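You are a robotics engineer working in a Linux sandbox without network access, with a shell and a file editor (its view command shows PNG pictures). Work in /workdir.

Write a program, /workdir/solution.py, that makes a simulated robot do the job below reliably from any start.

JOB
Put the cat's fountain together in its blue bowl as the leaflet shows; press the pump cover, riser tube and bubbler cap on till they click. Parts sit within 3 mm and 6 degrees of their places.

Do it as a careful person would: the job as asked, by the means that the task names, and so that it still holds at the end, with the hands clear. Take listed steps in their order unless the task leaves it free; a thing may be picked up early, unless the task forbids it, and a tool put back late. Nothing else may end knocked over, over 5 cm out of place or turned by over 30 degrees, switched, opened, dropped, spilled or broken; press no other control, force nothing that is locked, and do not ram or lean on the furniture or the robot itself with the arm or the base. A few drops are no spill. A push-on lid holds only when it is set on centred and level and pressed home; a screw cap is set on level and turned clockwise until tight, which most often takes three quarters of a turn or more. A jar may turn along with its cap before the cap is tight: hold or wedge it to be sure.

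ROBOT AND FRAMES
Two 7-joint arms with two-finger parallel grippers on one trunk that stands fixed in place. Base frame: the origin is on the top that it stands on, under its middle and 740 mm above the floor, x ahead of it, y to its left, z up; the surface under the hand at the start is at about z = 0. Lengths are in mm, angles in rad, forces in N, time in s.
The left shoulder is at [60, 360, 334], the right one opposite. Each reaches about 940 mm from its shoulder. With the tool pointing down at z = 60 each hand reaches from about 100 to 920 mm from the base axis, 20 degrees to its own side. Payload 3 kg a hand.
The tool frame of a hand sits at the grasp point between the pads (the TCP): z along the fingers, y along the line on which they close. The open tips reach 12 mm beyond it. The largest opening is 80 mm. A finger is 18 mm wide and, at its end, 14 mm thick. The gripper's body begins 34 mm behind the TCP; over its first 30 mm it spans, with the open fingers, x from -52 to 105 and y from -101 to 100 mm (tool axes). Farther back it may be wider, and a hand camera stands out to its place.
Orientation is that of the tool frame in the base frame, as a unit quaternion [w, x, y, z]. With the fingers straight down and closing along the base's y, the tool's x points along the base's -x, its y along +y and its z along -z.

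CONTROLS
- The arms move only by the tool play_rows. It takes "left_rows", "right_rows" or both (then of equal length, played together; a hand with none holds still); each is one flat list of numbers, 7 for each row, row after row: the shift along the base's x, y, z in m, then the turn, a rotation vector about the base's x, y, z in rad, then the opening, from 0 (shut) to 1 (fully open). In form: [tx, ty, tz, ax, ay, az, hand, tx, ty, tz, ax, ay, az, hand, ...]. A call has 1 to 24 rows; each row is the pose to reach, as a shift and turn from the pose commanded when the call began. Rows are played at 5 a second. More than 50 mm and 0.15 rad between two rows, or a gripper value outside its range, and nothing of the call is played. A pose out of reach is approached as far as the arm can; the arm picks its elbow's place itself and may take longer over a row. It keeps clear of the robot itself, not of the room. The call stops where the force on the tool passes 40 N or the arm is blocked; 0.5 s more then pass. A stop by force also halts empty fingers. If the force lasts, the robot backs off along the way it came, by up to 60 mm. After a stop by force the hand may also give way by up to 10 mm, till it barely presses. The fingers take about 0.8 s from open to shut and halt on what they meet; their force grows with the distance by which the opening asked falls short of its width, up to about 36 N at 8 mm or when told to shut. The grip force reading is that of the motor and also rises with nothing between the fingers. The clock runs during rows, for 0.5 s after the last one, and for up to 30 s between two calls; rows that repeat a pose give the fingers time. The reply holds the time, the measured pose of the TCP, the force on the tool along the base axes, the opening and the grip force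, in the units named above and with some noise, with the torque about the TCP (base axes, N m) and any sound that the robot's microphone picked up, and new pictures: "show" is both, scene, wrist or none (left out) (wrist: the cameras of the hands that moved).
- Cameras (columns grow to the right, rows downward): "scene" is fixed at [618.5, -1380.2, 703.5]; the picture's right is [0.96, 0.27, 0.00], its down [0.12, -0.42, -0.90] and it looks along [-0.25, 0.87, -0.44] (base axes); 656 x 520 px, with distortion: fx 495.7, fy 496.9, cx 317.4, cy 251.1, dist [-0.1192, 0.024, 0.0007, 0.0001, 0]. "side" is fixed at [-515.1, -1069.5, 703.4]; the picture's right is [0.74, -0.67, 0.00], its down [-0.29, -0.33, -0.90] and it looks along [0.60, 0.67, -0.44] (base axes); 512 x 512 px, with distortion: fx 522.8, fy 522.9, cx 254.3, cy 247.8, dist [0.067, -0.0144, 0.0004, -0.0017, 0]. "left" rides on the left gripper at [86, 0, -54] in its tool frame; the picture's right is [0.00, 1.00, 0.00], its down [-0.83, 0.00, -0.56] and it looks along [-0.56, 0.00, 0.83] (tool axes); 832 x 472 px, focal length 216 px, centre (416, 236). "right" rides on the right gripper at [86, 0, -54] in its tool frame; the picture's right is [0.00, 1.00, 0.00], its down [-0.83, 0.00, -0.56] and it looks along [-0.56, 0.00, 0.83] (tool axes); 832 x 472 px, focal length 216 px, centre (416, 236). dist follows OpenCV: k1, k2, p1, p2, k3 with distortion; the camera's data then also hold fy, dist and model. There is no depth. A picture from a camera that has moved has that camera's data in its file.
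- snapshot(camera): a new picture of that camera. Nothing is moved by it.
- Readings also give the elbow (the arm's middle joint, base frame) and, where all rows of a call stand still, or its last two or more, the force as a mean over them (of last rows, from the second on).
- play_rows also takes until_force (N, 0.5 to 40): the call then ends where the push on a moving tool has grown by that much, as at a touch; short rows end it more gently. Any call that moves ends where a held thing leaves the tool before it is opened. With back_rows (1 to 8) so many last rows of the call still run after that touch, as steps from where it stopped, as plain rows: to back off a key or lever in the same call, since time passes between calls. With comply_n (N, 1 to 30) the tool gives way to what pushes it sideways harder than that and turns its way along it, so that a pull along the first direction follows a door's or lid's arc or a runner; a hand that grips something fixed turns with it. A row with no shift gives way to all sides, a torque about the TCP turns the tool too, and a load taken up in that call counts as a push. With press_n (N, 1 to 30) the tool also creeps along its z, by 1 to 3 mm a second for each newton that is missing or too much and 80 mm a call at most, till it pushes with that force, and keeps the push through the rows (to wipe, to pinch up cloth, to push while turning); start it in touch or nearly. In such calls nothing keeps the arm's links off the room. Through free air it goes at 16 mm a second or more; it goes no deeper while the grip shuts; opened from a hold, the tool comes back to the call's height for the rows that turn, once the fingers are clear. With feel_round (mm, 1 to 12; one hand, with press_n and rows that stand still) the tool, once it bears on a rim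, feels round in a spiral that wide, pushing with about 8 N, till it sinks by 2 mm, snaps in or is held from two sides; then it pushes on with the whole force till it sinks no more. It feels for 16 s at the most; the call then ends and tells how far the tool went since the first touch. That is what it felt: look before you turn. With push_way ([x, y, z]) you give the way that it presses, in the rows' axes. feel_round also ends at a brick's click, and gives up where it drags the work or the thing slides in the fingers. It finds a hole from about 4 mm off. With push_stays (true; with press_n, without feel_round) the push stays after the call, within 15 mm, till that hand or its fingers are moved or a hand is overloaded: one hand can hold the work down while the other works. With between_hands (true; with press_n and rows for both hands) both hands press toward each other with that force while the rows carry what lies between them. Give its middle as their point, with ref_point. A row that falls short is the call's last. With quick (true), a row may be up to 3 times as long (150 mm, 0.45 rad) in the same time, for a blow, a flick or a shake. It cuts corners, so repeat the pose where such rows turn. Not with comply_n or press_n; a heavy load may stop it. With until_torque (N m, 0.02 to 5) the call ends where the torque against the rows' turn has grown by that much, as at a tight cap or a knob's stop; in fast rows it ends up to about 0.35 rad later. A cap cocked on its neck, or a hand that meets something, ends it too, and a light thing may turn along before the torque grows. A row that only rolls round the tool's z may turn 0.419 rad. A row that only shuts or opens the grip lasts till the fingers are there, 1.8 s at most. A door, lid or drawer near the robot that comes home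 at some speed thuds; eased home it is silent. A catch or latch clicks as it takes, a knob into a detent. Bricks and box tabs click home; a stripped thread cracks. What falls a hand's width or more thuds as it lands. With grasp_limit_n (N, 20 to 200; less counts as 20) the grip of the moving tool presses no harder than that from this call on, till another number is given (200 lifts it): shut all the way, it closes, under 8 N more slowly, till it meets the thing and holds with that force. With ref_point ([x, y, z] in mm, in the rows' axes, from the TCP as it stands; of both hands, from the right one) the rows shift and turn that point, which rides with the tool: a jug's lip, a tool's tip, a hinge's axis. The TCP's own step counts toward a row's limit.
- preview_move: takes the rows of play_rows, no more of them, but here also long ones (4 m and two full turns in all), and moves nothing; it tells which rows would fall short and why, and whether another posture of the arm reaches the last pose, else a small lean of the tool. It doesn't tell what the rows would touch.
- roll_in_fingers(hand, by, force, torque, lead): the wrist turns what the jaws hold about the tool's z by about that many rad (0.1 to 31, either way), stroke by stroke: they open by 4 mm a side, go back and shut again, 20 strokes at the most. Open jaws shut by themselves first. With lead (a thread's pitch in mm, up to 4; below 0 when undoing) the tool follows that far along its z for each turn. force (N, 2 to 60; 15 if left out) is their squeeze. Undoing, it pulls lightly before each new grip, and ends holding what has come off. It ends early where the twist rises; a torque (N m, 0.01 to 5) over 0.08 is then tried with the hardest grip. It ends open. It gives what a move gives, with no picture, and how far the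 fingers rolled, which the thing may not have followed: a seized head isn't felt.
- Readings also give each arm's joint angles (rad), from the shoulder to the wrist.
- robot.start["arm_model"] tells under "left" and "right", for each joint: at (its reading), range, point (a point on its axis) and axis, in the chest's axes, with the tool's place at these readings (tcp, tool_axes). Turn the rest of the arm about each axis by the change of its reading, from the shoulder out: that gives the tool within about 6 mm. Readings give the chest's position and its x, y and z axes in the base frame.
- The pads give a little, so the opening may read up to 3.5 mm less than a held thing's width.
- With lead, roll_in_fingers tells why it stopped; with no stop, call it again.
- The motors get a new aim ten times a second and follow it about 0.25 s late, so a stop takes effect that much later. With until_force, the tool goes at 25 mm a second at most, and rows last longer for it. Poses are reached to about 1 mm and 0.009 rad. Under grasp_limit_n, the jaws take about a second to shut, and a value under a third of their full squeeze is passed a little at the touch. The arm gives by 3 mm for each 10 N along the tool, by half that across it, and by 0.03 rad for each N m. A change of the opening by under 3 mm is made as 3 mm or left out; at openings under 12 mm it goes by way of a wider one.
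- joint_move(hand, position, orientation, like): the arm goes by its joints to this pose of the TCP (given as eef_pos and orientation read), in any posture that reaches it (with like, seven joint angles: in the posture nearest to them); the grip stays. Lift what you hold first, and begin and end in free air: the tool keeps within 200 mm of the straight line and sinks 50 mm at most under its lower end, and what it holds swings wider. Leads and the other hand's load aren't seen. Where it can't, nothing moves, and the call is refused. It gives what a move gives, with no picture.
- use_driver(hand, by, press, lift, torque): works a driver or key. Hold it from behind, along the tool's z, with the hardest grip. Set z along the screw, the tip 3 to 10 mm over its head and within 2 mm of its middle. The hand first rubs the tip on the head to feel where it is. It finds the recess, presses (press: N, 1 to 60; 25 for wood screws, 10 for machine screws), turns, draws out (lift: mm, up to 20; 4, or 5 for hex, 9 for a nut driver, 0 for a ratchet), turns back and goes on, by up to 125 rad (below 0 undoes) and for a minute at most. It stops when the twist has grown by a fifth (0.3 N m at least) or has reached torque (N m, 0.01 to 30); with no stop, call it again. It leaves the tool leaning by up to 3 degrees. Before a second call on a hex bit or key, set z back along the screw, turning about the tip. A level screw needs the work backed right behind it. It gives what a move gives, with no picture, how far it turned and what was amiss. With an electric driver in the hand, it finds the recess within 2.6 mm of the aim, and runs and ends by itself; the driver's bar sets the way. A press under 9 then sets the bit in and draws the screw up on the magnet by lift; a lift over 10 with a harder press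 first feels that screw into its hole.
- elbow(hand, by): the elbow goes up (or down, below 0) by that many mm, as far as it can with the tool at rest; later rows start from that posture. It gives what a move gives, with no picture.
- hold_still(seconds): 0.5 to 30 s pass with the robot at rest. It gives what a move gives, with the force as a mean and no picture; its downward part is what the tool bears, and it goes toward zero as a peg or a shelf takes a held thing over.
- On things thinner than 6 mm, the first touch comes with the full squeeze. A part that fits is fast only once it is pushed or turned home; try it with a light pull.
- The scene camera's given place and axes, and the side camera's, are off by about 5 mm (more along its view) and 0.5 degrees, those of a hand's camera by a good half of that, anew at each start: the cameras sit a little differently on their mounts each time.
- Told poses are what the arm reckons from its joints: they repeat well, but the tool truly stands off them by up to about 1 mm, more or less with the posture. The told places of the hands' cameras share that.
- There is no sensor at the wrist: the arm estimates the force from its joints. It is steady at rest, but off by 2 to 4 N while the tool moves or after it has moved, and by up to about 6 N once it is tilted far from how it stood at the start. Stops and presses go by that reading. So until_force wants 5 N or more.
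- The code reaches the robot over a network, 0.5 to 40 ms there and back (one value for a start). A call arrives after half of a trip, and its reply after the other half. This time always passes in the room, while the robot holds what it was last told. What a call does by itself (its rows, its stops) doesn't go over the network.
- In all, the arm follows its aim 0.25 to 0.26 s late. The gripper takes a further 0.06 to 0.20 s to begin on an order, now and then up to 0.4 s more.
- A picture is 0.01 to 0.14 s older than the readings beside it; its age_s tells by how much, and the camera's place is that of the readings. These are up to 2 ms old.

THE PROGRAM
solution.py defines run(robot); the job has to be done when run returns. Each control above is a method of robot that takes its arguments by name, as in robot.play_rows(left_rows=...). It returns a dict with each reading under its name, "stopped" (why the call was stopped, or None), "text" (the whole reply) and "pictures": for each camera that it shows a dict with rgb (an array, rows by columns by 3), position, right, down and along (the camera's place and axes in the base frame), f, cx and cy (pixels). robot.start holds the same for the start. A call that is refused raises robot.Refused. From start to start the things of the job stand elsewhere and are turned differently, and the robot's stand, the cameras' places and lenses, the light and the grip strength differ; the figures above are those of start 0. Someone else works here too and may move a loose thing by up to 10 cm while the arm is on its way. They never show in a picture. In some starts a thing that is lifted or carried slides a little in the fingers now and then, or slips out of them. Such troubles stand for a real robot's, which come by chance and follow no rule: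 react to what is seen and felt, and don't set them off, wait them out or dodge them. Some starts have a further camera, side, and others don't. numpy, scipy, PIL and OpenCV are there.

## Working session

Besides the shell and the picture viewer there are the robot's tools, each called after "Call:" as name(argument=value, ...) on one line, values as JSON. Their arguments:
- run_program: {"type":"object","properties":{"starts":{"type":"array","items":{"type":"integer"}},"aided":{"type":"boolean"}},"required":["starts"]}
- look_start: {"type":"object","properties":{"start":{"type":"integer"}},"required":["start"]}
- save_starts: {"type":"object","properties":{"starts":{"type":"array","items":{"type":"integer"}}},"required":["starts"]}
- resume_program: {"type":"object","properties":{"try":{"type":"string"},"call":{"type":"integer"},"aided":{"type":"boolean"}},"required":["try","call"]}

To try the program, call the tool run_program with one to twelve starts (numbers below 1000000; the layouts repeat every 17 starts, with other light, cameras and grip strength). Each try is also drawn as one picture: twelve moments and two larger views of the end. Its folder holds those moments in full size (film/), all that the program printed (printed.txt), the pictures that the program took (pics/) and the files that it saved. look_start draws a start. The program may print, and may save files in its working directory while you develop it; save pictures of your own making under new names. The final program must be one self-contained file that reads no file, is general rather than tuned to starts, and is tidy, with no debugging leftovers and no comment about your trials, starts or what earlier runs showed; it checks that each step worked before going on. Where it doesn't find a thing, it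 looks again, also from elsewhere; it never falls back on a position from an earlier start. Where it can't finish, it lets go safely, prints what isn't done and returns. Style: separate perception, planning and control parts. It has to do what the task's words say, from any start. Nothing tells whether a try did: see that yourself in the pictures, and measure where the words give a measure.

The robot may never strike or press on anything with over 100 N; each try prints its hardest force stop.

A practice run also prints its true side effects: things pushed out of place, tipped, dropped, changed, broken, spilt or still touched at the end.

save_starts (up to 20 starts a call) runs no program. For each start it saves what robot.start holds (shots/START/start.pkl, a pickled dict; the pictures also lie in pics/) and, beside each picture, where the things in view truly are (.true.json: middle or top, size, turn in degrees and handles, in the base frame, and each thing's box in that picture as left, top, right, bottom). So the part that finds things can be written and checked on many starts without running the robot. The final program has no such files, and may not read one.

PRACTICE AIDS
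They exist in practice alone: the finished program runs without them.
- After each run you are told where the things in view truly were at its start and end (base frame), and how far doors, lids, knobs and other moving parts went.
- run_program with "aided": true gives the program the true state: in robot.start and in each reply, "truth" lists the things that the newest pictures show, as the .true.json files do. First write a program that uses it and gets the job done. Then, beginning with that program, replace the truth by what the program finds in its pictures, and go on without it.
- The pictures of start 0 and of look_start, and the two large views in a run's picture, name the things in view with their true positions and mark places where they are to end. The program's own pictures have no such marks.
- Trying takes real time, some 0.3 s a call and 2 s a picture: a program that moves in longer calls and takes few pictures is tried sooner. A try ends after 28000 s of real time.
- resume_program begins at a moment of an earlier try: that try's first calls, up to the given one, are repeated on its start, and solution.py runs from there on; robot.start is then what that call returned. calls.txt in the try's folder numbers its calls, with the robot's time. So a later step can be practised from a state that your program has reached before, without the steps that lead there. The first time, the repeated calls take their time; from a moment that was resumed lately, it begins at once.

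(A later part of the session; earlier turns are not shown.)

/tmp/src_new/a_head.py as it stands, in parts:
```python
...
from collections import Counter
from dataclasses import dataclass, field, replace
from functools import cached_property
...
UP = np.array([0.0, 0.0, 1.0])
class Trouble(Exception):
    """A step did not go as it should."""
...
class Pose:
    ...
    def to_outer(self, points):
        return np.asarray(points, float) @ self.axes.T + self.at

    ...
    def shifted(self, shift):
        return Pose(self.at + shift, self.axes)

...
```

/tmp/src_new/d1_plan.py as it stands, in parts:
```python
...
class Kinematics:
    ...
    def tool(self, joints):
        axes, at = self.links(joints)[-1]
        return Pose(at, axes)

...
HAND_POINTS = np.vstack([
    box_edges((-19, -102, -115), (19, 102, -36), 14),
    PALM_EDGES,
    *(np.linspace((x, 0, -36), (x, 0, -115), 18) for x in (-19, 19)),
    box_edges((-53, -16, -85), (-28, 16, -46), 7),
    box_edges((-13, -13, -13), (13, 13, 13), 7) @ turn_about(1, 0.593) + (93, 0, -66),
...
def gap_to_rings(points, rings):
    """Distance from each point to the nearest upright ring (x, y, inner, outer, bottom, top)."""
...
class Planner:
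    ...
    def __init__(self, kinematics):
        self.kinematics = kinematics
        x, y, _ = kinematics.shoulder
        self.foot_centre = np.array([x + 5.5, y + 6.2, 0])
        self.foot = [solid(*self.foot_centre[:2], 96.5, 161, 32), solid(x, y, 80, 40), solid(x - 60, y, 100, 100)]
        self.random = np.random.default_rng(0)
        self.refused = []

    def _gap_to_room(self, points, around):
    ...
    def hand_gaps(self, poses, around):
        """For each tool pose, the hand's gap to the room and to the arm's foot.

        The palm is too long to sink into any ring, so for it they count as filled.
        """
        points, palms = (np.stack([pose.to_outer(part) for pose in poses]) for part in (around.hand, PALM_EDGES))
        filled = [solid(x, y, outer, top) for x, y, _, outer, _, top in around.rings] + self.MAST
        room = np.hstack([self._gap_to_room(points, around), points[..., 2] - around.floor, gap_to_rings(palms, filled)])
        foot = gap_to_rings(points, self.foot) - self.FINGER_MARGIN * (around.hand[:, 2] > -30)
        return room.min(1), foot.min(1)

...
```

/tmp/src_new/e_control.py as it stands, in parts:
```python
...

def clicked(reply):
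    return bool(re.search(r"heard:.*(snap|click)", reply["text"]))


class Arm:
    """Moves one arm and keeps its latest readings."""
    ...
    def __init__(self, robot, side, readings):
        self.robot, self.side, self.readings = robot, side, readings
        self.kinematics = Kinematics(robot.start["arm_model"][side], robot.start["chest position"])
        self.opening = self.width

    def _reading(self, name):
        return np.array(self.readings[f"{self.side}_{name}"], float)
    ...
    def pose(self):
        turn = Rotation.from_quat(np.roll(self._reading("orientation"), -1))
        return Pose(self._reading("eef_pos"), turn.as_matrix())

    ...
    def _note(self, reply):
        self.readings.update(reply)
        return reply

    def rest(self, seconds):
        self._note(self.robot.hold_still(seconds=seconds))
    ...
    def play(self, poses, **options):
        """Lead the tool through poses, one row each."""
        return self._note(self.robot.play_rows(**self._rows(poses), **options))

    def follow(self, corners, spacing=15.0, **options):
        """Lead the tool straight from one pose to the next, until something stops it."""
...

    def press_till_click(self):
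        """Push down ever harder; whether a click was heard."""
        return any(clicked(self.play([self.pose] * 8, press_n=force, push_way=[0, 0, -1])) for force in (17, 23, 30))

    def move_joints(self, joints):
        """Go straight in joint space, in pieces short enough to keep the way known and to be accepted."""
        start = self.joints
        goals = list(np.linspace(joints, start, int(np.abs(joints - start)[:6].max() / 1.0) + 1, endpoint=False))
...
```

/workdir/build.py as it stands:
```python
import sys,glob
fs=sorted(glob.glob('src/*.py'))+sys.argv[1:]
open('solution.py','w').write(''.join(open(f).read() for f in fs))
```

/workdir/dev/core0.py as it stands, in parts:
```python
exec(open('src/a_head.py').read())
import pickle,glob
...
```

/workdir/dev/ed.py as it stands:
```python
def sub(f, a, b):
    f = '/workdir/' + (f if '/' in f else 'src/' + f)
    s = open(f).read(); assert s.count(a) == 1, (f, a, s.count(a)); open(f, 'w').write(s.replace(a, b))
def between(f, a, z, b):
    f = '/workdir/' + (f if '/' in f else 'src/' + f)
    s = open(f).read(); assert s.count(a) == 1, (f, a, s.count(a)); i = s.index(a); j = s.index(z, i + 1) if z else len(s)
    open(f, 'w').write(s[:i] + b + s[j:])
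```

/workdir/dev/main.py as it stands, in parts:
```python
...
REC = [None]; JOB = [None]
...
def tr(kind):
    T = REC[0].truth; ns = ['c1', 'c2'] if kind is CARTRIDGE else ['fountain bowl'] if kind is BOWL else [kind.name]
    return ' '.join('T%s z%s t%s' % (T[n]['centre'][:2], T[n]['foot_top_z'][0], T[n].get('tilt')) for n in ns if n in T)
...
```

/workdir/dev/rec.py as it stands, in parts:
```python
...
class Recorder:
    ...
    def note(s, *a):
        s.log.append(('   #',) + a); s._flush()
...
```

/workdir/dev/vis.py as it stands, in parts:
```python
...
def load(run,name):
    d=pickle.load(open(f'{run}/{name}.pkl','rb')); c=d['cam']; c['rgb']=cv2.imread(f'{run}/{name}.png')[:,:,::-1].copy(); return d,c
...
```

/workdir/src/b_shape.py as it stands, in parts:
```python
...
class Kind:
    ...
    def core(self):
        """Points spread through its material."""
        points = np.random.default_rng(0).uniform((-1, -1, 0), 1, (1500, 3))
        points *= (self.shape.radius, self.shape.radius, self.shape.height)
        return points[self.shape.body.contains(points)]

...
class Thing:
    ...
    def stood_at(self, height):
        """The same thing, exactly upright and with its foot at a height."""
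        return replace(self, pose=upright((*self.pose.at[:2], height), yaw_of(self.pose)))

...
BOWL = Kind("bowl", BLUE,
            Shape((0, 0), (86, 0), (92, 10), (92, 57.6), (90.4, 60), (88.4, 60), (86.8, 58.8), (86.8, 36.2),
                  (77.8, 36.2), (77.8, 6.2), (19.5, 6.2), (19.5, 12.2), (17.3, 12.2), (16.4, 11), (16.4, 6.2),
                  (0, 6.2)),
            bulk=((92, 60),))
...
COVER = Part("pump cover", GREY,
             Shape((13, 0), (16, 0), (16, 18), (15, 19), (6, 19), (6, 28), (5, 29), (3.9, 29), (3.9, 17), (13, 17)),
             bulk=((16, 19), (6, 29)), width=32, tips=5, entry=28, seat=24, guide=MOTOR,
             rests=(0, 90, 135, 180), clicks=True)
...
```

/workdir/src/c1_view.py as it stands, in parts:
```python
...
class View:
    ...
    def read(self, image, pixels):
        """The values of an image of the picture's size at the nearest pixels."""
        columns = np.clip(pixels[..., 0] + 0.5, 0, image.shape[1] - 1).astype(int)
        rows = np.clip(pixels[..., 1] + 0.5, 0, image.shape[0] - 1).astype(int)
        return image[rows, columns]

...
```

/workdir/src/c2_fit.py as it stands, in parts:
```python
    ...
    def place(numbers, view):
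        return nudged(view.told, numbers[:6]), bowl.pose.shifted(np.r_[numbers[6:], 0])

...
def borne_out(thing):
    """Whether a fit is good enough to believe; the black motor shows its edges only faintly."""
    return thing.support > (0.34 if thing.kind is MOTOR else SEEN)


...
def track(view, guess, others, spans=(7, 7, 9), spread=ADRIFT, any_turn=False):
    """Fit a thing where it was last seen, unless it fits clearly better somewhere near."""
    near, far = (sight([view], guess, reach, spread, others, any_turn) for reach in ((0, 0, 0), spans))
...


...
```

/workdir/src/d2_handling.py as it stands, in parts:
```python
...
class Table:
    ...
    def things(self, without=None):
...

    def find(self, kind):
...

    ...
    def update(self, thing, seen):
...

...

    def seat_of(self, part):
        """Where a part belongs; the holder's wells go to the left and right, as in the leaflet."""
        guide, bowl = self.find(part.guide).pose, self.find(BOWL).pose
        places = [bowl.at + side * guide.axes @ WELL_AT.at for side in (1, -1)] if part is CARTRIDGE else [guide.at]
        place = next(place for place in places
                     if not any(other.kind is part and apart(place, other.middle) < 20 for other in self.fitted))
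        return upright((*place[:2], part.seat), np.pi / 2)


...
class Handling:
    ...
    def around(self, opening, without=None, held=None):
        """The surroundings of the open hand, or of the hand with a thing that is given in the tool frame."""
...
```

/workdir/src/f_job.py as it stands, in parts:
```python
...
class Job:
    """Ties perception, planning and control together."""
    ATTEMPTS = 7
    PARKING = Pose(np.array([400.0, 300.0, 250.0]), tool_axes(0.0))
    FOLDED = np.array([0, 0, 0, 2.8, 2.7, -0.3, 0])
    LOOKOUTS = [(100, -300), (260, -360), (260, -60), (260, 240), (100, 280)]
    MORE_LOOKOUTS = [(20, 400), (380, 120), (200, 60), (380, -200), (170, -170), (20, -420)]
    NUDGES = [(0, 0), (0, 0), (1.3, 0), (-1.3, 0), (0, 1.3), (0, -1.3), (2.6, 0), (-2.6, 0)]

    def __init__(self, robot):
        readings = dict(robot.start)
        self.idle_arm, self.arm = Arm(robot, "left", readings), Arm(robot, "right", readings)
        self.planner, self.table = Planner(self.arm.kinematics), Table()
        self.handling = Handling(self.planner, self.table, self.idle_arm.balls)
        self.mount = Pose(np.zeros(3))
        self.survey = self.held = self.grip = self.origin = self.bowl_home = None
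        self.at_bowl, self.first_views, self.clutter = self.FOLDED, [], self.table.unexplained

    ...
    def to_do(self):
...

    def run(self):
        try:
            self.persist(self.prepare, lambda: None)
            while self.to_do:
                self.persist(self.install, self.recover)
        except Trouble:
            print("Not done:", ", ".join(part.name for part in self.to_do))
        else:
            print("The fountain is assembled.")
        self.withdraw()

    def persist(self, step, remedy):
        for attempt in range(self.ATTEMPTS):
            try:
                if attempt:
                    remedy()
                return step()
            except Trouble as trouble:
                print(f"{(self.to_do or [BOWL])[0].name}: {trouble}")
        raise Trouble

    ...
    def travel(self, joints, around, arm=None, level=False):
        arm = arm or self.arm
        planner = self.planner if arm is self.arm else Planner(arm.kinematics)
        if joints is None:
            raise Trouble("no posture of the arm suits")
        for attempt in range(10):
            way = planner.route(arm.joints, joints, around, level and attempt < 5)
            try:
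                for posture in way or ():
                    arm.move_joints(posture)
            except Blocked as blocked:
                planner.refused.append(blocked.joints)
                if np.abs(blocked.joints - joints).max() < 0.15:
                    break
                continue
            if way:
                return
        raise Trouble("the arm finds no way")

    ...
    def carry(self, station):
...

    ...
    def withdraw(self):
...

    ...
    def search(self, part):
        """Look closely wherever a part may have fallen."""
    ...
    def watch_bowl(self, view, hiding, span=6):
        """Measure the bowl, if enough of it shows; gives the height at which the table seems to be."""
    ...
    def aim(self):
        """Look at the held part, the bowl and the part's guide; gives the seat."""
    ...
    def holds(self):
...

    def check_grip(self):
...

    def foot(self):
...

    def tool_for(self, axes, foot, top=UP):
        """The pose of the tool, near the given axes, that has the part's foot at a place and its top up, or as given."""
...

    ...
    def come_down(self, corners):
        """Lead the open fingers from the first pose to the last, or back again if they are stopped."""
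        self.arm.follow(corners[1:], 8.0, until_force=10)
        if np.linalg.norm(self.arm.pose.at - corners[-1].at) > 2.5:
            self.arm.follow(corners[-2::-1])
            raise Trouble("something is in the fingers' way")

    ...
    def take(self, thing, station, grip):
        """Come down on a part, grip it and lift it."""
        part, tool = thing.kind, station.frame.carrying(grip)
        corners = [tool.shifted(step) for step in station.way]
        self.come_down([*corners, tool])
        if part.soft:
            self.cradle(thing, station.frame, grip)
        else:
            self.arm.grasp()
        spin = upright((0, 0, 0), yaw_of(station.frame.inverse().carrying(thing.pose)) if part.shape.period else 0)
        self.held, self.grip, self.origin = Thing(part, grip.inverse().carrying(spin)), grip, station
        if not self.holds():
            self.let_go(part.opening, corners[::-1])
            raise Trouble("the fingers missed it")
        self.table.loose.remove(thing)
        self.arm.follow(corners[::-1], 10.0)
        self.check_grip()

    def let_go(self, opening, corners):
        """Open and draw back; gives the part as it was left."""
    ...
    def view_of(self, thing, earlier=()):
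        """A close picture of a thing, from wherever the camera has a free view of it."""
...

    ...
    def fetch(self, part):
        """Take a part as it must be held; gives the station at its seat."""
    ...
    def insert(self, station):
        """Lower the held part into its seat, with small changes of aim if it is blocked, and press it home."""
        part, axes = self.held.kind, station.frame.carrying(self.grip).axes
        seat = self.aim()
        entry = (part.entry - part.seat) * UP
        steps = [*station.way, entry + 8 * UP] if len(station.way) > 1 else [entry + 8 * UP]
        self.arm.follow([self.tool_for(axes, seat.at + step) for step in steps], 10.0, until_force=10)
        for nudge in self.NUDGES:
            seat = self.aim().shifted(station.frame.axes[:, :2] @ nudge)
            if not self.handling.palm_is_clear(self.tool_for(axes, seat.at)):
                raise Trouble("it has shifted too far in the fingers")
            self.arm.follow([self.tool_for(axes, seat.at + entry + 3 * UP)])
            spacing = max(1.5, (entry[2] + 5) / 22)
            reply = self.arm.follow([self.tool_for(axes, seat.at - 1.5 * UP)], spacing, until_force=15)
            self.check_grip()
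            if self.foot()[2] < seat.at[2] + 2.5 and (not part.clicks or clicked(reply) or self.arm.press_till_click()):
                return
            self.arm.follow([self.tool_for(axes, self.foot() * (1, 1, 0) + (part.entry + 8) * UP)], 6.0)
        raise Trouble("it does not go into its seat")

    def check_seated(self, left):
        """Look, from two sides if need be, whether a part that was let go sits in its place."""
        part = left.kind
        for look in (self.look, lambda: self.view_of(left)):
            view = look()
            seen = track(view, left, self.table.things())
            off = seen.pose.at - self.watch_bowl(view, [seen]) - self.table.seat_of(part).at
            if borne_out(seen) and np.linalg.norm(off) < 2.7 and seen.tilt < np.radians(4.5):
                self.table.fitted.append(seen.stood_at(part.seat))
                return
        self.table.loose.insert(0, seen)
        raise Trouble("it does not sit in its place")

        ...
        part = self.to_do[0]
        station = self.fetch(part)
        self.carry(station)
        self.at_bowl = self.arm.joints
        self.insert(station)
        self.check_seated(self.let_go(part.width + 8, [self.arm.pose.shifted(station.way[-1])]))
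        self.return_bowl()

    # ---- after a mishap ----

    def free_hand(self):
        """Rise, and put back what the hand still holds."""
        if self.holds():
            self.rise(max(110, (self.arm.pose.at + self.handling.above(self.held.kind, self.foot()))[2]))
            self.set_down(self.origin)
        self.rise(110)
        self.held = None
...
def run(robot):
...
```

```bash
cd /workdir; cat src/c3_survey.py; sed -n 1,136p src/c1_view.py
```

```text
def agreed(fits, within=5):
    """Of the fits to single pictures, the best pair that tells the same place, as one thing."""
    def backing(fit):
        return max((other.support for other in fits
                    if other is not fit and np.linalg.norm(other.middle - fit.middle) < within), default=0.0)

    best = max(fits, key=lambda fit: fit.support + 0.9 * backing(fit))
    return replace(best, support=(best.support + backing(best)) / 2)


def lacking(kinds, things):
    return list((Counter(kinds) - Counter(thing.kind for thing in things)).elements())


class Survey:
    """Finds things on the table in several pictures from above."""
    STEP = 5.0
    FOUND = 0.5
    SURE = 0.7

    def __init__(self, views, foot, leaflet_x=None):
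        self.views = views
        eyes = np.array([view.camera.at[:2] for view in views])
        ticks = [np.arange(low, high, self.STEP) for low, high in zip(eyes.min(0) - 240, eyes.max(0) + 260)]
        self.places = np.stack(np.meshgrid(*ticks, [0.0], indexing="ij"), -1)[:, :, 0]
        self.seen = [view.in_sight(self.places.reshape(-1, 3)).reshape(self.places.shape[:2]) for view in views]
        self.bare = self._map([view.likeness(WOOD) for view in views]) > 0.3
        self.leaflet_x = leaflet_x or self._paper_edge(foot[0] + 200)
        self.room = np.minimum(apart(self.places, foot) - 65, self.leaflet_x - self.places[..., 0])

    def _paper_edge(self, beyond):
        """The x short of which the table is free of the leaflet, which stands across it."""
        paper = ~self.bare & (self._map([view.likeness(WHITE) for view in self.views]) > 0.3)
        long_edge = minimum_filter(paper & (self.places[..., 0] > beyond), (1, int(230 / self.STEP)), mode="constant")
        return self.places[long_edge, 0].min(initial=self.places[-1, 0, 0]) - 2 * self.STEP

    def _map(self, images):
        """For each place on the table, the highest value in the pictures that show it."""
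        values = [view.read(image, view.project(self.places)) for view, image in zip(self.views, images)]
        return np.multiply(values, self.seen).max(axis=0)

    def unexplained(self, known):
        """The places where the table is not seen bare, though no known thing hides it."""
        places = self.places[~self.bare]
        for thing in known:
            places = places[apart(places, thing.middle) > thing.kind.shape.radius + thing.kind.shape.height / 2]
        return places

    def _nearest_views(self, place, known):
        """The three nearest views, those with a free line of sight first."""
        solids = [(other.kind.shape.body, other.pose) for other in known]
        return sorted(self.views, key=lambda view: np.linalg.norm(view.camera.at - place)
                      - 400 * view.in_sight(place + circle(15, 8), solids).mean())[:3]

    def check(self, guess, known, span=3.0):
        """What the nearest pictures make of a thing that is thought to be near a place."""
        return agreed([sight([view], guess, (span, span, 0), (2, 2, 0, 0, 0), known, True)
                       for view in self._nearest_views(guess.pose.at, known)])

    def _peaks(self, kind, known, places, scores):
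        """The free places that score highest in the three best views: (score, place), the best first."""
        radius = kind.shape.radius
        scores = np.sort(np.multiply(scores, self.seen), axis=0)
        scores = gaussian_filter(scores[-3:].mean(axis=0), radius / 4 / self.STEP) * (self.room > radius - 5)
        for other in known:
            scores *= apart(places, other.middle) > other.kind.shape.radius + radius - 12
        peaks = (scores == maximum_filter(scores, int(3 + radius / 4))) & (scores > 0.2 * scores.max())
        return sorted(zip(scores[peaks], places[peaks]), key=lambda peak: -peak[0])[:14]

    def _upright_peaks(self, kind, known):
        """Places that have a kind's colour, with wood or bowl round it."""
        inside = np.vstack([circle(radius - 2.5, share * top, 6) for radius, top in kind.bulk for share in (0.2, 0.8)])
        outside = circle(kind.shape.radius + 14, 0)
        return self._peaks(kind, known, self.places, [
            view.mean_round(view.likeness(kind.colour), self.places, inside)
            * (0.25 + view.mean_round(view.ground, self.places, outside)) for view in self.views])

    def traces(self, kind, known, earlier_views, clutter):
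        """Places on the table or on something wide that have a kind's colour, above all if it is new there.

        Where the earlier pictures showed clutter, only what is new counts.
        """
        places, core = self.places.copy(), min(kind.shape.radius, kind.shape.height / 2)
        for other in known:
            if other.kind.wide:
                on_it = apart(places, other.middle) < other.kind.shape.radius - 5
                places[on_it, 2] = np.maximum(places[on_it, 2], other.pose.at[2] + 5)
        inside = np.vstack([circle(0.6 * kind.size, core, 6), circle(0.3 * kind.size, 1.4 * core, 3)])
        changes = [(view, view.novelty(earlier_views)) for view in self.views]
        images = [np.sqrt(view.likeness(kind.colour)) * (0.05 + change) * (1 - view.ground) for view, change in changes]
        scores = [view.mean_round(image, places, inside) for view, image in zip(self.views, images)]
        small = [other for other in known if not other.kind.wide]
        return [place for _, place in self._peaks(kind, small, places, scores)
                if apart(clutter, place).min(initial=np.inf) > 8
                or max(shown(view, change, place + inside, []) for view, change in changes) > 0.2]

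    def find_bowl(self):
        """The bowl or None, as well as a camera that is not yet calibrated tells."""
        for _, place in self._upright_peaks(BOWL, [])[:3]:
            seen = agreed([sight([view], Thing(BOWL, upright(place)), (24, 24, 9), (3, 3, 3, 2, 2))
                           for view in self._nearest_views(place, [])], 14)
            if seen.support > SEEN:
                return Thing(BOWL, upright(seen.pose.at * (1, 1, 0)), seen.support)
        return None

    def _candidates(self, kind, known, wanted):
        """Upright things of a kind that the pictures bear out, each with its merit."""
        found = []
        for score, place in self._upright_peaks(kind, known):
            thing = self.check(Thing(kind, upright(place)), known, 9 + kind.shape.radius / 3)
            if GLIMPSED < thing.support < self.SURE:
                thing = max(thing, self.check(thing, known), key=lambda fit: fit.support)
            if thing.support > self.FOUND:
                found.append((thing.support + 0.5 * min(score, 0.5), thing))
            if sum(other.support > self.SURE for _, other in found) >= wanted:
                break
        return found

    def inventory(self, kinds, expected, fitted, unsure=None):
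        """The loose things of these kinds: those that are still where expected, and upright ones found anew.

        The unsure kind may have fallen, and is not looked for on the table, as these pictures could mistake its way up.
        """
        found = [thing for thing in expected if self.check(thing, fitted).support > self.FOUND]
        missing = lacking(kinds, found)
        found += self.find([kind for kind in missing if kind not in (IMPELLER, unsure)], fitted + found)
        if IMPELLER in missing:
            in_stands = [self.check(Thing(IMPELLER, thing.pose.carrying(IN_STAND)), fitted + [thing], 0)
                         for thing in found if thing.kind is STAND]
            found += [thing for thing in in_stands if thing.support > self.FOUND]
        return found

    def find(self, kinds, known):
        """As many as can be found of the listed kinds of thing, the large ones first."""
        found, missing = [], list(kinds)
        for wide in (True, False):
            group = [kind for kind in dict.fromkeys(kinds) if kind.wide == wide]
            offers = [offer for kind in group for offer in self._candidates(kind, known + found, kinds.count(kind))]
            for _, thing in sorted(offers, key=lambda offer: -offer[0]):
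                if thing.kind in missing and not any(thing.overlaps(other) for other in found):
                    found.append(thing)
                    missing.remove(thing.kind)
        return found


# ======================================================================================
# Perception
# ======================================================================================

def sample(image, pixels):
    """Values of an image at an array of (column, row) places."""
    flat = pixels.reshape(-1, 2).astype(np.float32)
    padded = np.vstack([flat, np.zeros((-len(flat) % 1000, 2), np.float32)]).reshape(-1, 1000, 2)
    values = cv2.remap(image, padded, None, cv2.INTER_CUBIC, borderMode=cv2.BORDER_REPLICATE)
    return values.reshape(-1, image.shape[2])[:len(flat)].reshape(pixels.shape[:-1] + (-1,))


class View:
    """One picture of a hand camera, with the state of the hand that took it."""
    LAST_FREE_ROW = 412
    GRIPPER_BODY = np.s_[-30:-8, 250:-250]

    def __init__(self, picture, tool, opening, mount):
        axes = np.column_stack([picture["right"], picture["down"], picture["along"]])
        self.told = Pose(np.array(picture["position"], float), Rotation.from_matrix(axes).as_matrix())
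        self.mount_at(mount)
        self.tool, self.opening = tool, opening
        self.focal, self.centre = picture["f"], np.array([picture["cx"], picture["cy"]]) - 0.5
        self.rgb = picture["rgb"].astype(np.float32)
        self.light = self.rgb ** 2
        smooth = cv2.GaussianBlur(self.rgb, (0, 0), 0.7)
        across, down = cv2.Sobel(smooth, -1, 1, 0) / 8, cv2.Sobel(smooth, -1, 0, 1) / 8
        energy = (across ** 2 + down ** 2).sum(-1)
        doubled_angle = ((across + 1j * down) ** 2).sum(-1)
        self.edge_field = (doubled_angle / (energy + 0.6 * cv2.blur(energy, (5, 5)) + 6)).astype(np.complex64)

    def mount_at(self, mount):
        """Place the camera by its true pose in its told one."""
        self.camera = self.told.carrying(mount)

    @cached_property
    def tint(self):
        """For each pixel, its colour as the catalogue gives colours."""
        smooth = cv2.GaussianBlur(self.rgb, (0, 0), 0.8) + 8
        red, green, blue = np.log(smooth / np.median(smooth[self.GRIPPER_BODY], axis=(0, 1))).transpose(2, 0, 1)
        return np.dstack([red - green, blue - green, (red + green + blue) / 3])

    def likeness(self, colour, cast=0.0):
        """For each pixel, how near it comes to a colour, in light of up to some cast: from 0 to 1."""
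        middle, spread = np.float32(colour) + np.float32([(0, 0, 0), (cast, cast, 0)])
        return np.exp(-0.5 * (((self.tint - middle) / spread) ** 2).sum(-1))

    @cached_property
    def ground(self):
        """For each pixel, how much it looks like the table or the bowl."""
        return np.maximum(self.likeness(WOOD), self.likeness(BLUE))

    def novelty(self, earlier_views):
        """For each pixel, how much it differs from an earlier picture from the same place, if any: from 0 to 1."""
        earlier = next((view for view in earlier_views if np.linalg.norm(view.camera.at - self.camera.at) < 8), None)
        if not earlier:
            return np.zeros(self.rgb.shape[:2])
        pixels = np.dstack(np.indices(self.rgb.shape[:2])[::-1])
        rays = np.dstack([(pixels - self.centre) / self.focal, np.ones(pixels.shape[:2])])
        change = self.tint - sample(earlier.tint, earlier.project(self.camera.to_outer(rays * self.camera.at[2])))
        change -= np.median(change, axis=(0, 1))
        return minimum_filter(1 - np.exp(-((change / np.float32((0.15, 0.15, 0.2))) ** 2).sum(-1)), 3)

    def read(self, image, pixels):
        """The values of an image of the picture's size at the nearest pixels."""
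        columns = np.clip(pixels[..., 0] + 0.5, 0, image.shape[1] - 1).astype(int)
        rows = np.clip(pixels[..., 1] + 0.5, 0, image.shape[0] - 1).astype(int)
        return image[rows, columns]

    def mean_round(self, image, places, offsets):
        """For each place, the mean of an image at some points round it."""
        return self.read(image, self.project(places[..., None, :] + offsets)).mean(-1)

    def pixels(self, points_in_camera):
        return points_in_camera[..., :2] / np.maximum(points_in_camera[..., 2:], 1) * self.focal + self.centre

    def project(self, points):
        return self.pixels(self.camera.to_inner(points))

    def in_frame(self, pixels):
        return ((pixels > 3) & (pixels < (self.rgb.shape[1] - 4, self.LAST_FREE_ROW))).all(-1)

    def in_sight(self, points, solids=()):
        """Which points are in the picture, hidden neither by the fingers nor by any (shape, pose)."""
        seen = self.in_frame(self.project(points))
        ranges = np.linalg.norm(points - self.camera.at, axis=1)
        rays = (points - self.camera.at) / ranges[:, None]
        eye, slopes = self.tool.to_inner(self.camera.at), rays @ self.tool.axes + 1e-9
        for low, high in FINGER_BOXES:
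            box = np.array([low, high]) + (0, self.opening / 2, 0) + [[-1.5], [1.5]]
            for corners in (box, box * (1, -1, 1)):
                crossings = (corners[:, None] - eye) / slopes
                seen &= crossings.min(0).max(1) > np.minimum(crossings.max(0).min(1), ranges)
        for shape, pose in solids:
            size = np.hypot(shape.radius, shape.height / 2)
            middle = pose.to_outer(shape.height / 2 * UP) - self.camera.at
            near = seen & (np.linalg.norm(np.cross(rays, middle), axis=1) < size)
            steps = np.minimum((rays[near] @ middle)[:, None] + np.arange(-size, size, 1.0), ranges[near, None] - 0.3)
            along = np.float32(rays[near] @ pose.axes)[:, None] * np.maximum(steps, 0, dtype=np.float32)[..., None]
            seen[near] = ~shape.contains(np.float32(pose.to_inner(self.camera.at)) + along).any(1)
        return seen

    def edges_of(self, shape, pose, others=(), spacing=3.0):
        """The visible edge points of a shape, some pixels apart, and their tangents; in its frame."""
        eye = pose.to_inner(self.camera.at)
        points, tangents = shape.edges(eye, spacing * np.linalg.norm(eye) / self.focal)
        solids = [(shape, pose)] + [(other.kind.shape.body, other.pose) for other in others]
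        seen = self.in_sight(pose.to_outer(points), solids)
        return points[seen], tangents[seen]

    def normals(self, points, tangents):
        """The pixels of edge points, and the direction across the edge there."""
        pixels = self.project(points)
        along = unit(self.project(points + 0.1 * tangents) - pixels)
        return pixels, along[:, ::-1] * (1, -1)

    def edge_match(self, pixels, normals):
        """How well the picture has edges at these pixels, across these normals: from -1 to 1."""
        return (self.read(self.edge_field, pixels) * (normals @ (1, -1j)) ** 2).real

    def nearest_edges(self, pixels, normals, reach):
        """How far along each normal the likeliest edge lies, and how distinct it is (0 to 1)."""
        offsets = np.arange(-reach - 1, reach + 1.01, 0.25)
        line = pixels[:, None] + normals[:, None] * offsets[:, None]
        light = sum(sample(self.light, line + k * normals[:, None, ::-1] * (1, -1)) for k in (-1, 0, 1)) / 3
        level = np.sqrt(np.maximum(light, 1)).mean(axis=1, keepdims=True)
        contrast = np.linalg.norm((light[:, 4:] - light[:, :-4]) / (2 * level + 10), axis=-1)
        before, peak, after = contrast[:, :-2], contrast[:, 1:-1], contrast[:, 2:]
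        offsets = offsets[3:-3]
        merit = peak * ((peak > before) & (peak >= after)) * np.exp(-(offsets / reach) ** 2)
        best = np.arange(len(pixels)), merit.argmax(1)
        nudge = (after - before)[best] / np.maximum(2 * (2 * peak - before - after)[best], 1e-6)
        distinct = peak[best] ** 2 / (peak[best] ** 2 + 50) * (merit[best] > 0)
        return offsets[best[1]] + 0.25 * np.clip(nudge, -1, 1), distinct
```

```bash
cd /workdir; cat > dev/k12.py <<'E'
exec(open('/workdir/dev/core.py').read())
from collections import defaultdict
D=defaultdict(list)
for r in sorted(glob.glob('runs/0[234][689]_start[24]*')):
    fs=glob.glob(r+'/state_10_*.pkl')
    if not fs: continue
    d=pickle.load(open(sorted(fs)[0],'rb'));F=d['fitted'];b=F[0][1][:2]
    for n,m in F[1:]:
        o=np.linalg.norm(m[:2]-b); D[n].append(abs(o-55) if 'cart' in n else o)
for n,v in D.items(): print(n,len(v),np.percentile(v,[50,90,100]))
E
python3 dev/k12.py; cat runs/0{26,27,38,39,44,48}_*/log.txt | grep -o "heard: [a-zA-Z ,]*" | sort | uniq -c; cat runs/0{26,38,39,48}_*/log.txt | grep "heard: snap" | grep -o "{[^}]*}" | sort | uniq -c
```

```text
pump motor 45 [0.42 0.57 1.98]
impeller 45 [1.05 1.45 2.23]
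pump cover 45 [0.44 0.6  0.69]
foam sleeve 45 [0.73 1.12 1.53]
riser tube 45 [0.69 1.5  2.6 ]
filter holder 45 [0.68 1.08 1.32]
charcoal cartridge 90 [0.5  1.08 1.82]
drinking disc 45 [0.57 1.11 1.58]
spout cup 45 [0.53 1.07 2.2 ]
    171 heard: snap
      6 heard: thud
     83 {'press_n': 17, 'push_way': [0, 0, -1]}
     39 {'press_n': 23, 'push_way': [0, 0, -1]}
      2 {'press_n': 30, 'push_way': [0, 0, -1]}
     12 {'until_force': 15}
```

```bash
cd /workdir; python3 - <<'E'
exec(open('dev/ed.py').read())
# control
sub('src/e_control.py','''def clicked(reply):
    return bool(re.search(r"heard:.*(snap|click)", reply["text"]))


''','')
sub('src/e_control.py','''        self.opening = self.width

''','''        self.opening, self.clicks = self.width, 0

''')
sub('src/e_control.py','''        self.readings.update(reply)
        return reply
''','''        self.readings.update(reply)
        self.clicks += bool(re.search(r"heard:.*(snap|click)", reply["text"]))
        return reply
''')
sub('src/e_control.py','''    def press_till_click(self):
        """Push down ever harder; whether a click was heard."""
        return any(clicked(self.play([self.pose] * 8, press_n=force, push_way=[0, 0, -1])) for force in (17, 23, 30))
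''','''    def press_till_click(self):
        """Push down ever harder until a click is heard."""
        before = self.clicks
        for force in (17, 23, 30):
            if self.clicks == before:
                self.play([self.pose] * 8, press_n=force, push_way=[0, 0, -1])
''')
# planner
sub('src/d1_plan.py','''        self.refused = []
''','''        self.refused, self.foot_margin = [], 0.0

    def note_refusal(self, joints):
        """Shun a posture that the robot balked at; if the hand was close to the arm's foot, keep farther from that."""
        self.refused.append(joints)
        gap = gap_to_rings(self.kinematics.tool(joints).to_outer(HAND_POINTS), self.foot).min()
        if gap < 5:
            self.foot_margin = max(self.foot_margin, gap + 1.5)
''')
sub('src/d1_plan.py','''        foot = gap_to_rings(points, self.foot) - self.FINGER_MARGIN * (around.hand[:, 2] > -30)
''','''        foot = gap_to_rings(points, self.foot) - np.where(around.hand[:, 2] > -30, self.FINGER_MARGIN, self.foot_margin)
''')
sub('src/d2_handling.py','''    def seat_of(self, part):
        """Where a part belongs; the holder's wells go to the left and right, as in the leaflet."""
        guide, bowl = self.find(part.guide).pose, self.find(BOWL).pose
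''','''    def seat_of(self, part, guide=None):
        """Where a part belongs, by its guide or another; the holder's wells go left and right, as in the leaflet."""
        guide, bowl = self.find(guide or part.guide).pose, self.find(BOWL).pose
''')
# job
sub('src/a_head.py','from dataclasses','from contextlib import suppress\nfrom dataclasses')
sub('src/f_job.py','ATTEMPTS = 7','ATTEMPTS = 9')
sub('src/f_job.py','self.survey = self.held = self.grip = self.origin = self.bowl_home = None','self.survey = self.held = self.grip = self.origin = self.bowl_home = self.clicked = None')
between('src/f_job.py','    def run(self):','    def persist(','''    def run(self):
        with suppress(Trouble):
            self.persist(self.prepare, lambda: None)
            while self.to_do:
                self.persist(self.install, self.recover)
                self.planner.foot_margin = 0.0
                self.persist(self.return_bowl, self.recover)
        undone = [f"fit the {part.name}" for part in self.to_do] + ["slide the bowl back"] * (self.bowl_home is not None)
        print("Not done: " + ", ".join(undone) if undone else "The fountain is assembled.")
        self.withdraw()

''')
sub('src/f_job.py','planner.refused.append(blocked.joints)','planner.note_refusal(blocked.joints)')
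sub('src/f_job.py','''        self.arm.follow(corners[1:], 8.0, until_force=10)
        if np.linalg.norm(self.arm.pose.at - corners[-1].at) > 2.5:
            self.arm.follow(corners[-2::-1])
''','''        reply = self.arm.follow(corners[1:], 8.0, until_force=10)
        if np.linalg.norm(self.arm.pose.at - corners[-1].at) > 2.5:
            if "out of reach" in reply["text"]:
                self.planner.note_refusal(self.arm.joints)
            self.arm.follow([corner for corner in corners[::-1] if corner.at[2] > self.arm.pose.at[2]] or corners[:1])
''')
sub('src/f_job.py','"""Come down on a part, grip it and lift it."""','"""Come down on a part, grip it and lift it, unless it has clicked on."""')
sub('src/f_job.py','''        self.arm.follow(corners[::-1], 10.0)
        self.check_grip()

    def let_go''','''        if part is not self.clicked:
            self.arm.follow(corners[::-1], 10.0)
        self.check_grip()

    def let_go''')
sub('src/f_job.py','''        seat = self.aim()
        entry''','''        seat, clicks = self.aim(), self.arm.clicks
        entry''')
sub('src/f_job.py','''            reply = self.arm.follow([self.tool_for(axes, seat.at - 1.5 * UP)], spacing, until_force=15)
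            self.check_grip()
            if self.foot()[2] < seat.at[2] + 2.5 and (not part.clicks or clicked(reply) or self.arm.press_till_click()):
                return
''','''            self.arm.follow([self.tool_for(axes, seat.at - 1.5 * UP)], spacing, until_force=15)
            self.check_grip()
            if self.foot()[2] < seat.at[2] + 2.5:
                if not part.clicks:
                    return
                if self.arm.clicks == clicks:
                    self.arm.press_till_click()
            if part.clicks and self.arm.clicks > clicks:
                self.clicked = part
                return
''')
between('src/f_job.py','    def check_seated(','    # ---- after a mishap','''    def straighten(self):
        """Lead a part that has clicked on, and with it the stack below, to the middle of the bowl."""
        seat = self.table.seat_of(self.held.kind, BOWL)
        self.arm.follow([self.tool_for(self.arm.pose.axes, seat.at)], 1.0, until_force=10)

    def check_seated(self, left):
        """Look, from two sides if need be, whether a part that was let go sits in its place."""
        part = left.kind
        guide, tolerance = (BOWL, 2.3) if part.clicks else (part.guide, 2.7)
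        for look in (self.look, lambda: self.view_of(left)):
            view = look()
            seen = track(view, left, self.table.things())
            off = seen.pose.at - self.watch_bowl(view, [seen]) - self.table.seat_of(part, guide).at
            if borne_out(seen) and np.linalg.norm(off) < tolerance and seen.tilt < np.radians(4.5):
                self.table.fitted.append(seen.stood_at(part.seat))
                return
        self.table.loose.insert(0, seen)
        raise Trouble("it does not sit in its place")

    def install(self):
        part = self.to_do[0]
        station = self.fetch(part)
        if part is self.clicked:
            self.straighten()
        else:
            self.carry(station)
            self.at_bowl = self.arm.joints
            self.insert(station)
        self.check_seated(self.let_go(part.width + 8, [self.arm.pose.shifted(station.way[-1])]))

''')
E
cat dev/ed.py; cat dev/drop.py; grep -n "come_down" src/*.py
```

```text
def sub(f, a, b):
    f = '/workdir/' + (f if '/' in f else 'src/' + f)
    s = open(f).read(); assert s.count(a) == 1, (f, a, s.count(a)); open(f, 'w').write(s.replace(a, b))
def between(f, a, z, b):
    f = '/workdir/' + (f if '/' in f else 'src/' + f)
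    s = open(f).read(); assert s.count(a) == 1, (f, a, s.count(a)); i = s.index(a); j = s.index(z, i + 1) if z else len(s)
    open(f, 'w').write(s[:i] + b + s[j:])

# ---- development only: let parts fall on purpose, to practise the recovery ----
DROPPED = []; DICE = np.random.default_rng(int(time.time() * 1000) % 100000)
_carry = Job.carry
def carry(s, station):
    n = len(s.table.fitted)
    if sys._getframe(1).f_code.co_name == 'install' and n not in DROPPED and n > FIRST and DICE.random() < SHARE.get(s.held.kind.name.split()[-1], 0.6):
        DROPPED.append(n)
        around = replace(s.handling.around(s.held.kind.width, held=s.held), travel_gap=12.0)
        way = s.planner.route(s.arm.joints, station.joints, around, True)
        if way:
            way = [s.arm.joints] + way; u = DICE.uniform(*ALONG) * (len(way) - 1); k = int(u)
            for q in way[1:k + 1] + [way[k] + (u - k) * (way[k + 1] - way[k])]: s.arm.move_joints(q)
            p = s.arm.pose; d = unit((station.frame.at - p.at) * (1, 1, 0))
            s.arm.opening = s.held.kind.width + 8
            s.arm.play([p.shifted(d * 8 * i + UP * i) for i in (1, 2, 3)])
            print('DROP', s.held.kind.name, p.at.round()); REC[0].note('DROP', s.held.kind.name, p.at.round())
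            raise Trouble('dropped')
    return _carry(s, station)
Job.carry = carry
SHARE = {"holder": 0.6, "disc": 0.6, "motor": 0.5, "cover": 0.6, "impeller": 0.7, "sleeve": 0.7, "tube": 0.7, "cartridge": 0.7, "cup": 0.9, "cap": 0.9}; ALONG = (0.05, 0.85); FIRST = DICE.choice([0, 0, 3, 4, 6, 8])
src/f_job.py:240:    def come_down(self, corners):
src/f_job.py:262:        self.come_down([*corners, tool])
src/f_job.py:310:        self.come_down([tool.shifted(step) for step in station.way])
```

```bash
cd /workdir; python3 - <<'E'
exec(open('dev/ed.py').read())
between('src/f_job.py','''            self.check_grip()
            if self.foot()[2] < seat.at[2] + 2.5:''','''            self.arm.follow([self.tool_for(axes, self.foot() * (1, 1, 0)''','''            down = self.holds() and self.foot()[2] < seat.at[2] + 2.5
            if down and part.clicks:
                self.arm.press_till_click(clicks)
            if part.clicks and self.arm.clicks > clicks:
                self.clicked = part
            if part is self.clicked or (down and not part.clicks):
                return
            self.check_grip()
''')
sub('src/e_control.py','''    def press_till_click(self):
        """Push down ever harder until a click is heard."""
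        before = self.clicks
''','''    def press_till_click(self, before):
        """Push down ever harder, until more clicks have been heard than before."""
''')
E
cat > dev/x13.py <<'E'

# ---- development only: leave the stack off centre after each click, to practise straightening ----
SHOVED=[]; DICE=np.random.default_rng(int(time.time()*1000)%100000)
_insert=Job.insert
def insert(s,station):
    _insert(s,station)
    if s.held.kind.clicks:
        a=DICE.uniform(0,6.28);d=np.array([np.cos(a),np.sin(a),0])*(1.5 if s.held.kind is COVER else 3.5)
        s.arm.follow([s.arm.pose.shifted(d)],1.0,until_force=10);REC[0].note('SHOVE',d);SHOVED.append(s.held.kind)
Job.insert=insert
_cs=Job.check_seated
def check_seated(s,left):
    _cs(s,left);REC[0].note('bowl',tr(BOWL))
    if left.kind in SHOVED:
        SHOVED.remove(left.kind);s.table.loose.insert(0,s.table.fitted.pop());raise Trouble('forced')
def cs2(s,left):
    try: check_seated(s,left)
    except Trouble:
        REC[0].note('truth',tr(left.kind),tr(BOWL))
        if left.kind in SHOVED: SHOVED.remove(left.kind)
        raise
Job.check_seated=cs2
E
python3 build.py dev/rec.py dev/main.py dev/x13.py; python3 -c "import solution"; sed -n '/def insert/,/def straighten/p' src/f_job.py
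```

```text
    def insert(self, station):
        """Lower the held part into its seat, with small changes of aim if it is blocked, and press it home."""
        part, axes = self.held.kind, station.frame.carrying(self.grip).axes
        seat, clicks = self.aim(), self.arm.clicks
        entry = (part.entry - part.seat) * UP
        steps = [*station.way, entry + 8 * UP] if len(station.way) > 1 else [entry + 8 * UP]
        self.arm.follow([self.tool_for(axes, seat.at + step) for step in steps], 10.0, until_force=10)
        for nudge in self.NUDGES:
            seat = self.aim().shifted(station.frame.axes[:, :2] @ nudge)
            if not self.handling.palm_is_clear(self.tool_for(axes, seat.at)):
                raise Trouble("it has shifted too far in the fingers")
            self.arm.follow([self.tool_for(axes, seat.at + entry + 3 * UP)])
            spacing = max(1.5, (entry[2] + 5) / 22)
            self.arm.follow([self.tool_for(axes, seat.at - 1.5 * UP)], spacing, until_force=15)
            down = self.holds() and self.foot()[2] < seat.at[2] + 2.5
            if down and part.clicks:
                self.arm.press_till_click(clicks)
            if part.clicks and self.arm.clicks > clicks:
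                self.clicked = part
            if part is self.clicked or (down and not part.clicks):
                return
            self.check_grip()
            self.arm.follow([self.tool_for(axes, self.foot() * (1, 1, 0) + (part.entry + 8) * UP)], 6.0)
        raise Trouble("it does not go into its seat")

    def straighten(self):
```

Call:
run_program(starts=[436,437,0], aided=true)

```text
start 436: the program ran to its end; ended at 546 s after 370 calls; force stops 0; side effects: none; picture: runs/049_start436/film.png
truly, at the start (base frame, mm): fountain bowl middle [334.0, -395.0, 30.0], turned -87.0 degrees; pump motor middle [198.0, -351.0, 11.0], turned -105.0 degrees; impeller middle [189.0, -500.0, 18.0], turned -75.0 degrees; foam sleeve middle [211.0, -607.0, 13.0], turned -69.0 degrees; filter holder middle [375.0, -610.0, 11.0], turned -65.0 degrees; charcoal cartridge middle [118.0, -597.0, 8.0], turned -73.0 degrees; charcoal cartridge middle [173.0, -723.0, 8.0], turned -81.0 degrees; drinking disc middle [379.0, -168.0, 11.0], turned -98.0 degrees; spout cup middle [140.0, -215.0, 14.0], turned -54.0 degrees; pump cover middle [223.0, -204.0, 15.0], turned -63.0 degrees; riser tube middle [285.0, -761.0, 35.0], turned -67.0 degrees; bubbler cap middle [264.0, -843.0, 8.0], turned -94.0 degrees; yellow t-shirt middle [416.0, 211.0, 2.0], its own corners (two of the hem, then the upper outer ends) [[166.0, 348.0, 2.0], [207.0, 17.0, 2.0], [561.0, -26.0, 3.0], [499.0, 475.0, 3.0]], the middle of its top edge [617.0, 235.0, 2.0], 100% lying open; white clothespin middle [235.0, -35.0, 8.0], turned 14.0 degrees
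truly, at the end (base frame, mm): fountain bowl middle [335.0, -395.0, 30.0], turned -87.0 degrees; foam sleeve middle [335.0, -395.0, 19.0], turned -27.0 degrees; filter holder middle [334.0, -395.0, 47.0], turned -90.0 degrees; charcoal cartridge middle [334.0, -340.0, 47.0], turned -9.0 degrees; charcoal cartridge middle [334.0, -450.0, 47.0], turned 30.0 degrees; drinking disc middle [335.0, -395.0, 65.0], turned -97.0 degrees; spout cup middle [335.0, -395.0, 90.0], turned -67.0 degrees; pump cover middle [335.0, -394.0, 39.0], turned -139.0 degrees; riser tube middle [335.0, -394.0, 78.0], turned -171.0 degrees; bubbler cap middle [335.0, -394.0, 113.0], turned -153.0 degrees; yellow t-shirt middle [416.0, 211.0, 2.0], its own corners (two of the hem, then the upper outer ends) [[166.0, 348.0, 2.0], [207.0, 17.0, 2.0], [561.0, -26.0, 3.0], [499.0, 475.0, 3.0]], the middle of its top edge [617.0, 235.0, 2.0], 100% lying open; impeller stand middle [189.0, -500.0, 6.0], turned -75.0 degrees; fountain leaflet middle [605.0, -460.0, 133.0], turned -91.0 degrees; folded blue t-shirt middle [448.0, 622.0, 31.0], turned -89.0 degrees; folded green t-shirt middle [446.0, 625.0, 10.0], turned -91.0 degrees; red tin middle [250.0, 600.0, 18.0], turned -90.0 degrees
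pump cover: forced
riser tube: forced
bubbler cap: forced
The fountain is assembled.
real 635 s, robot 546 s

start 437: the program ran to its end; ended at 578 s after 428 calls; force stops 0; side effects: none; picture: runs/049_start437/film.png
truly, at the start (base frame, mm): fountain bowl middle [312.0, -346.0, 30.0], turned -89.0 degrees; pump motor middle [179.0, -295.0, 11.0], turned -69.0 degrees; impeller middle [197.0, -480.0, 18.0], turned -86.0 degrees; foam sleeve middle [225.0, -563.0, 13.0], turned -90.0 degrees; filter holder middle [375.0, -560.0, 11.0], turned -65.0 degrees; charcoal cartridge middle [143.0, -654.0, 8.0], turned -121.0 degrees; charcoal cartridge middle [175.0, -751.0, 8.0], turned -65.0 degrees; drinking disc middle [367.0, -126.0, 11.0], turned -91.0 degrees; spout cup middle [136.0, -82.0, 14.0], turned -105.0 degrees; pump cover middle [175.0, -227.0, 15.0], turned -98.0 degrees; riser tube middle [168.0, -581.0, 35.0], turned -80.0 degrees; bubbler cap middle [390.0, -725.0, 8.0], turned -87.0 degrees; fountain leaflet middle [604.0, -400.0, 133.0], turned -90.0 degrees; white clothespin middle [235.0, 15.0, 8.0], turned 14.0 degrees
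truly, at the end (base frame, mm): fountain bowl middle [314.0, -349.0, 30.0], turned -89.0 degrees; pump motor middle [315.0, -348.0, 17.0], turned -111.0 degrees; foam sleeve middle [315.0, -349.0, 19.0], turned -95.0 degrees; filter holder middle [314.0, -348.0, 47.0], turned -90.0 degrees; charcoal cartridge middle [314.0, -293.0, 47.0], turned -128.0 degrees; charcoal cartridge middle [313.0, -403.0, 47.0], turned 64.0 degrees; drinking disc middle [315.0, -349.0, 65.0], turned -151.0 degrees; spout cup middle [315.0, -349.0, 90.0], turned -105.0 degrees; pump cover middle [315.0, -348.0, 39.0], turned 137.0 degrees; riser tube middle [315.0, -348.0, 78.0], turned -35.0 degrees; bubbler cap middle [315.0, -348.0, 113.0], turned 93.0 degrees; yellow t-shirt middle [416.0, 261.0, 2.0], its own corners (two of the hem, then the upper outer ends) [[166.0, 398.0, 2.0], [207.0, 67.0, 2.0], [561.0, 24.0, 3.0], [499.0, 525.0, 3.0]], the middle of its top edge [617.0, 285.0, 2.0], 100% lying open; impeller stand middle [197.0, -480.0, 6.0], turned -86.0 degrees; fountain leaflet middle [604.0, -400.0, 133.0], turned -90.0 degrees; white clothespin middle [235.0, 15.0, 8.0], turned 14.0 degrees; folded blue t-shirt middle [448.0, 672.0, 31.0], turned -89.0 degrees
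pump motor: something is in the fingers' way
pump cover: forced
riser tube: it slipped out of the fingers
riser tube: forced
bubbler cap: forced
The fountain is assembled.
real 657 s, robot 578 s

start 0: the program ran to its end; ended at 462 s after 338 calls; force stops 0; side effects: none; picture: runs/049_start0/film.png
truly, at the start (base frame, mm): fountain bowl middle [295.0, -346.0, 30.0], turned -91.0 degrees; pump motor middle [240.0, -209.0, 11.0], turned -78.0 degrees; impeller middle [137.0, -472.0, 18.0], turned -126.0 degrees; foam sleeve middle [225.0, -563.0, 13.0], turned -90.0 degrees; filter holder middle [375.0, -560.0, 11.0], turned -65.0 degrees; charcoal cartridge middle [109.0, -635.0, 8.0], turned -129.0 degrees; charcoal cartridge middle [209.0, -671.0, 8.0], turned -80.0 degrees; drinking disc middle [393.0, -149.0, 11.0], turned -91.0 degrees; spout cup middle [235.0, -74.0, 14.0], turned -115.0 degrees; pump cover middle [119.0, -163.0, 15.0], turned -65.0 degrees; riser tube middle [167.0, -575.0, 35.0], turned -64.0 degrees; bubbler cap middle [191.0, -785.0, 8.0], turned -108.0 degrees; fountain leaflet middle [605.0, -379.0, 133.0], turned -90.0 degrees; white clothespin middle [235.0, 15.0, 8.0], turned 14.0 degrees; yellow t-shirt middle [416.0, 261.0, 2.0], its own corners (two of the hem, then the upper outer ends) [[166.0, 398.0, 2.0], [207.0, 67.0, 2.0], [561.0, 24.0, 3.0], [499.0, 525.0, 3.0]], the middle of its top edge [617.0, 285.0, 2.0], 100% lying open
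truly, at the end (base frame, mm): fountain bowl middle [295.0, -346.0, 30.0], turned -91.0 degrees; impeller middle [295.0, -346.0, 25.0], turned 43.0 degrees; foam sleeve middle [295.0, -346.0, 19.0], turned -105.0 degrees; filter holder middle [295.0, -346.0, 47.0], turned 90.0 degrees; charcoal cartridge middle [295.0, -291.0, 47.0], turned -139.0 degrees; charcoal cartridge middle [294.0, -402.0, 47.0], turned 35.0 degrees; drinking disc middle [295.0, -346.0, 65.0], turned -152.0 degrees; spout cup middle [295.0, -347.0, 90.0], turned -57.0 degrees; pump cover middle [295.0, -346.0, 39.0], turned -156.0 degrees; riser tube middle [295.0, -346.0, 78.0], turned -4.0 degrees; bubbler cap middle [295.0, -346.0, 113.0], turned 101.0 degrees; yellow t-shirt middle [416.0, 261.0, 2.0], its own corners (two of the hem, then the upper outer ends) [[166.0, 398.0, 2.0], [207.0, 67.0, 2.0], [561.0, 24.0, 3.0], [499.0, 525.0, 3.0]], the middle of its top edge [617.0, 285.0, 2.0], 100% lying open; impeller stand middle [137.0, -472.0, 6.0], turned -126.0 degrees; white clothespin middle [235.0, 15.0, 8.0], turned 14.0 degrees; fountain leaflet middle [605.0, -379.0, 133.0], turned -90.0 degrees; folded blue t-shirt middle [448.0, 672.0, 31.0], turned -89.0 degrees
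pump cover: forced
riser tube: forced
bubbler cap: forced
The fountain is assembled.
real 548 s, robot 462 s
```

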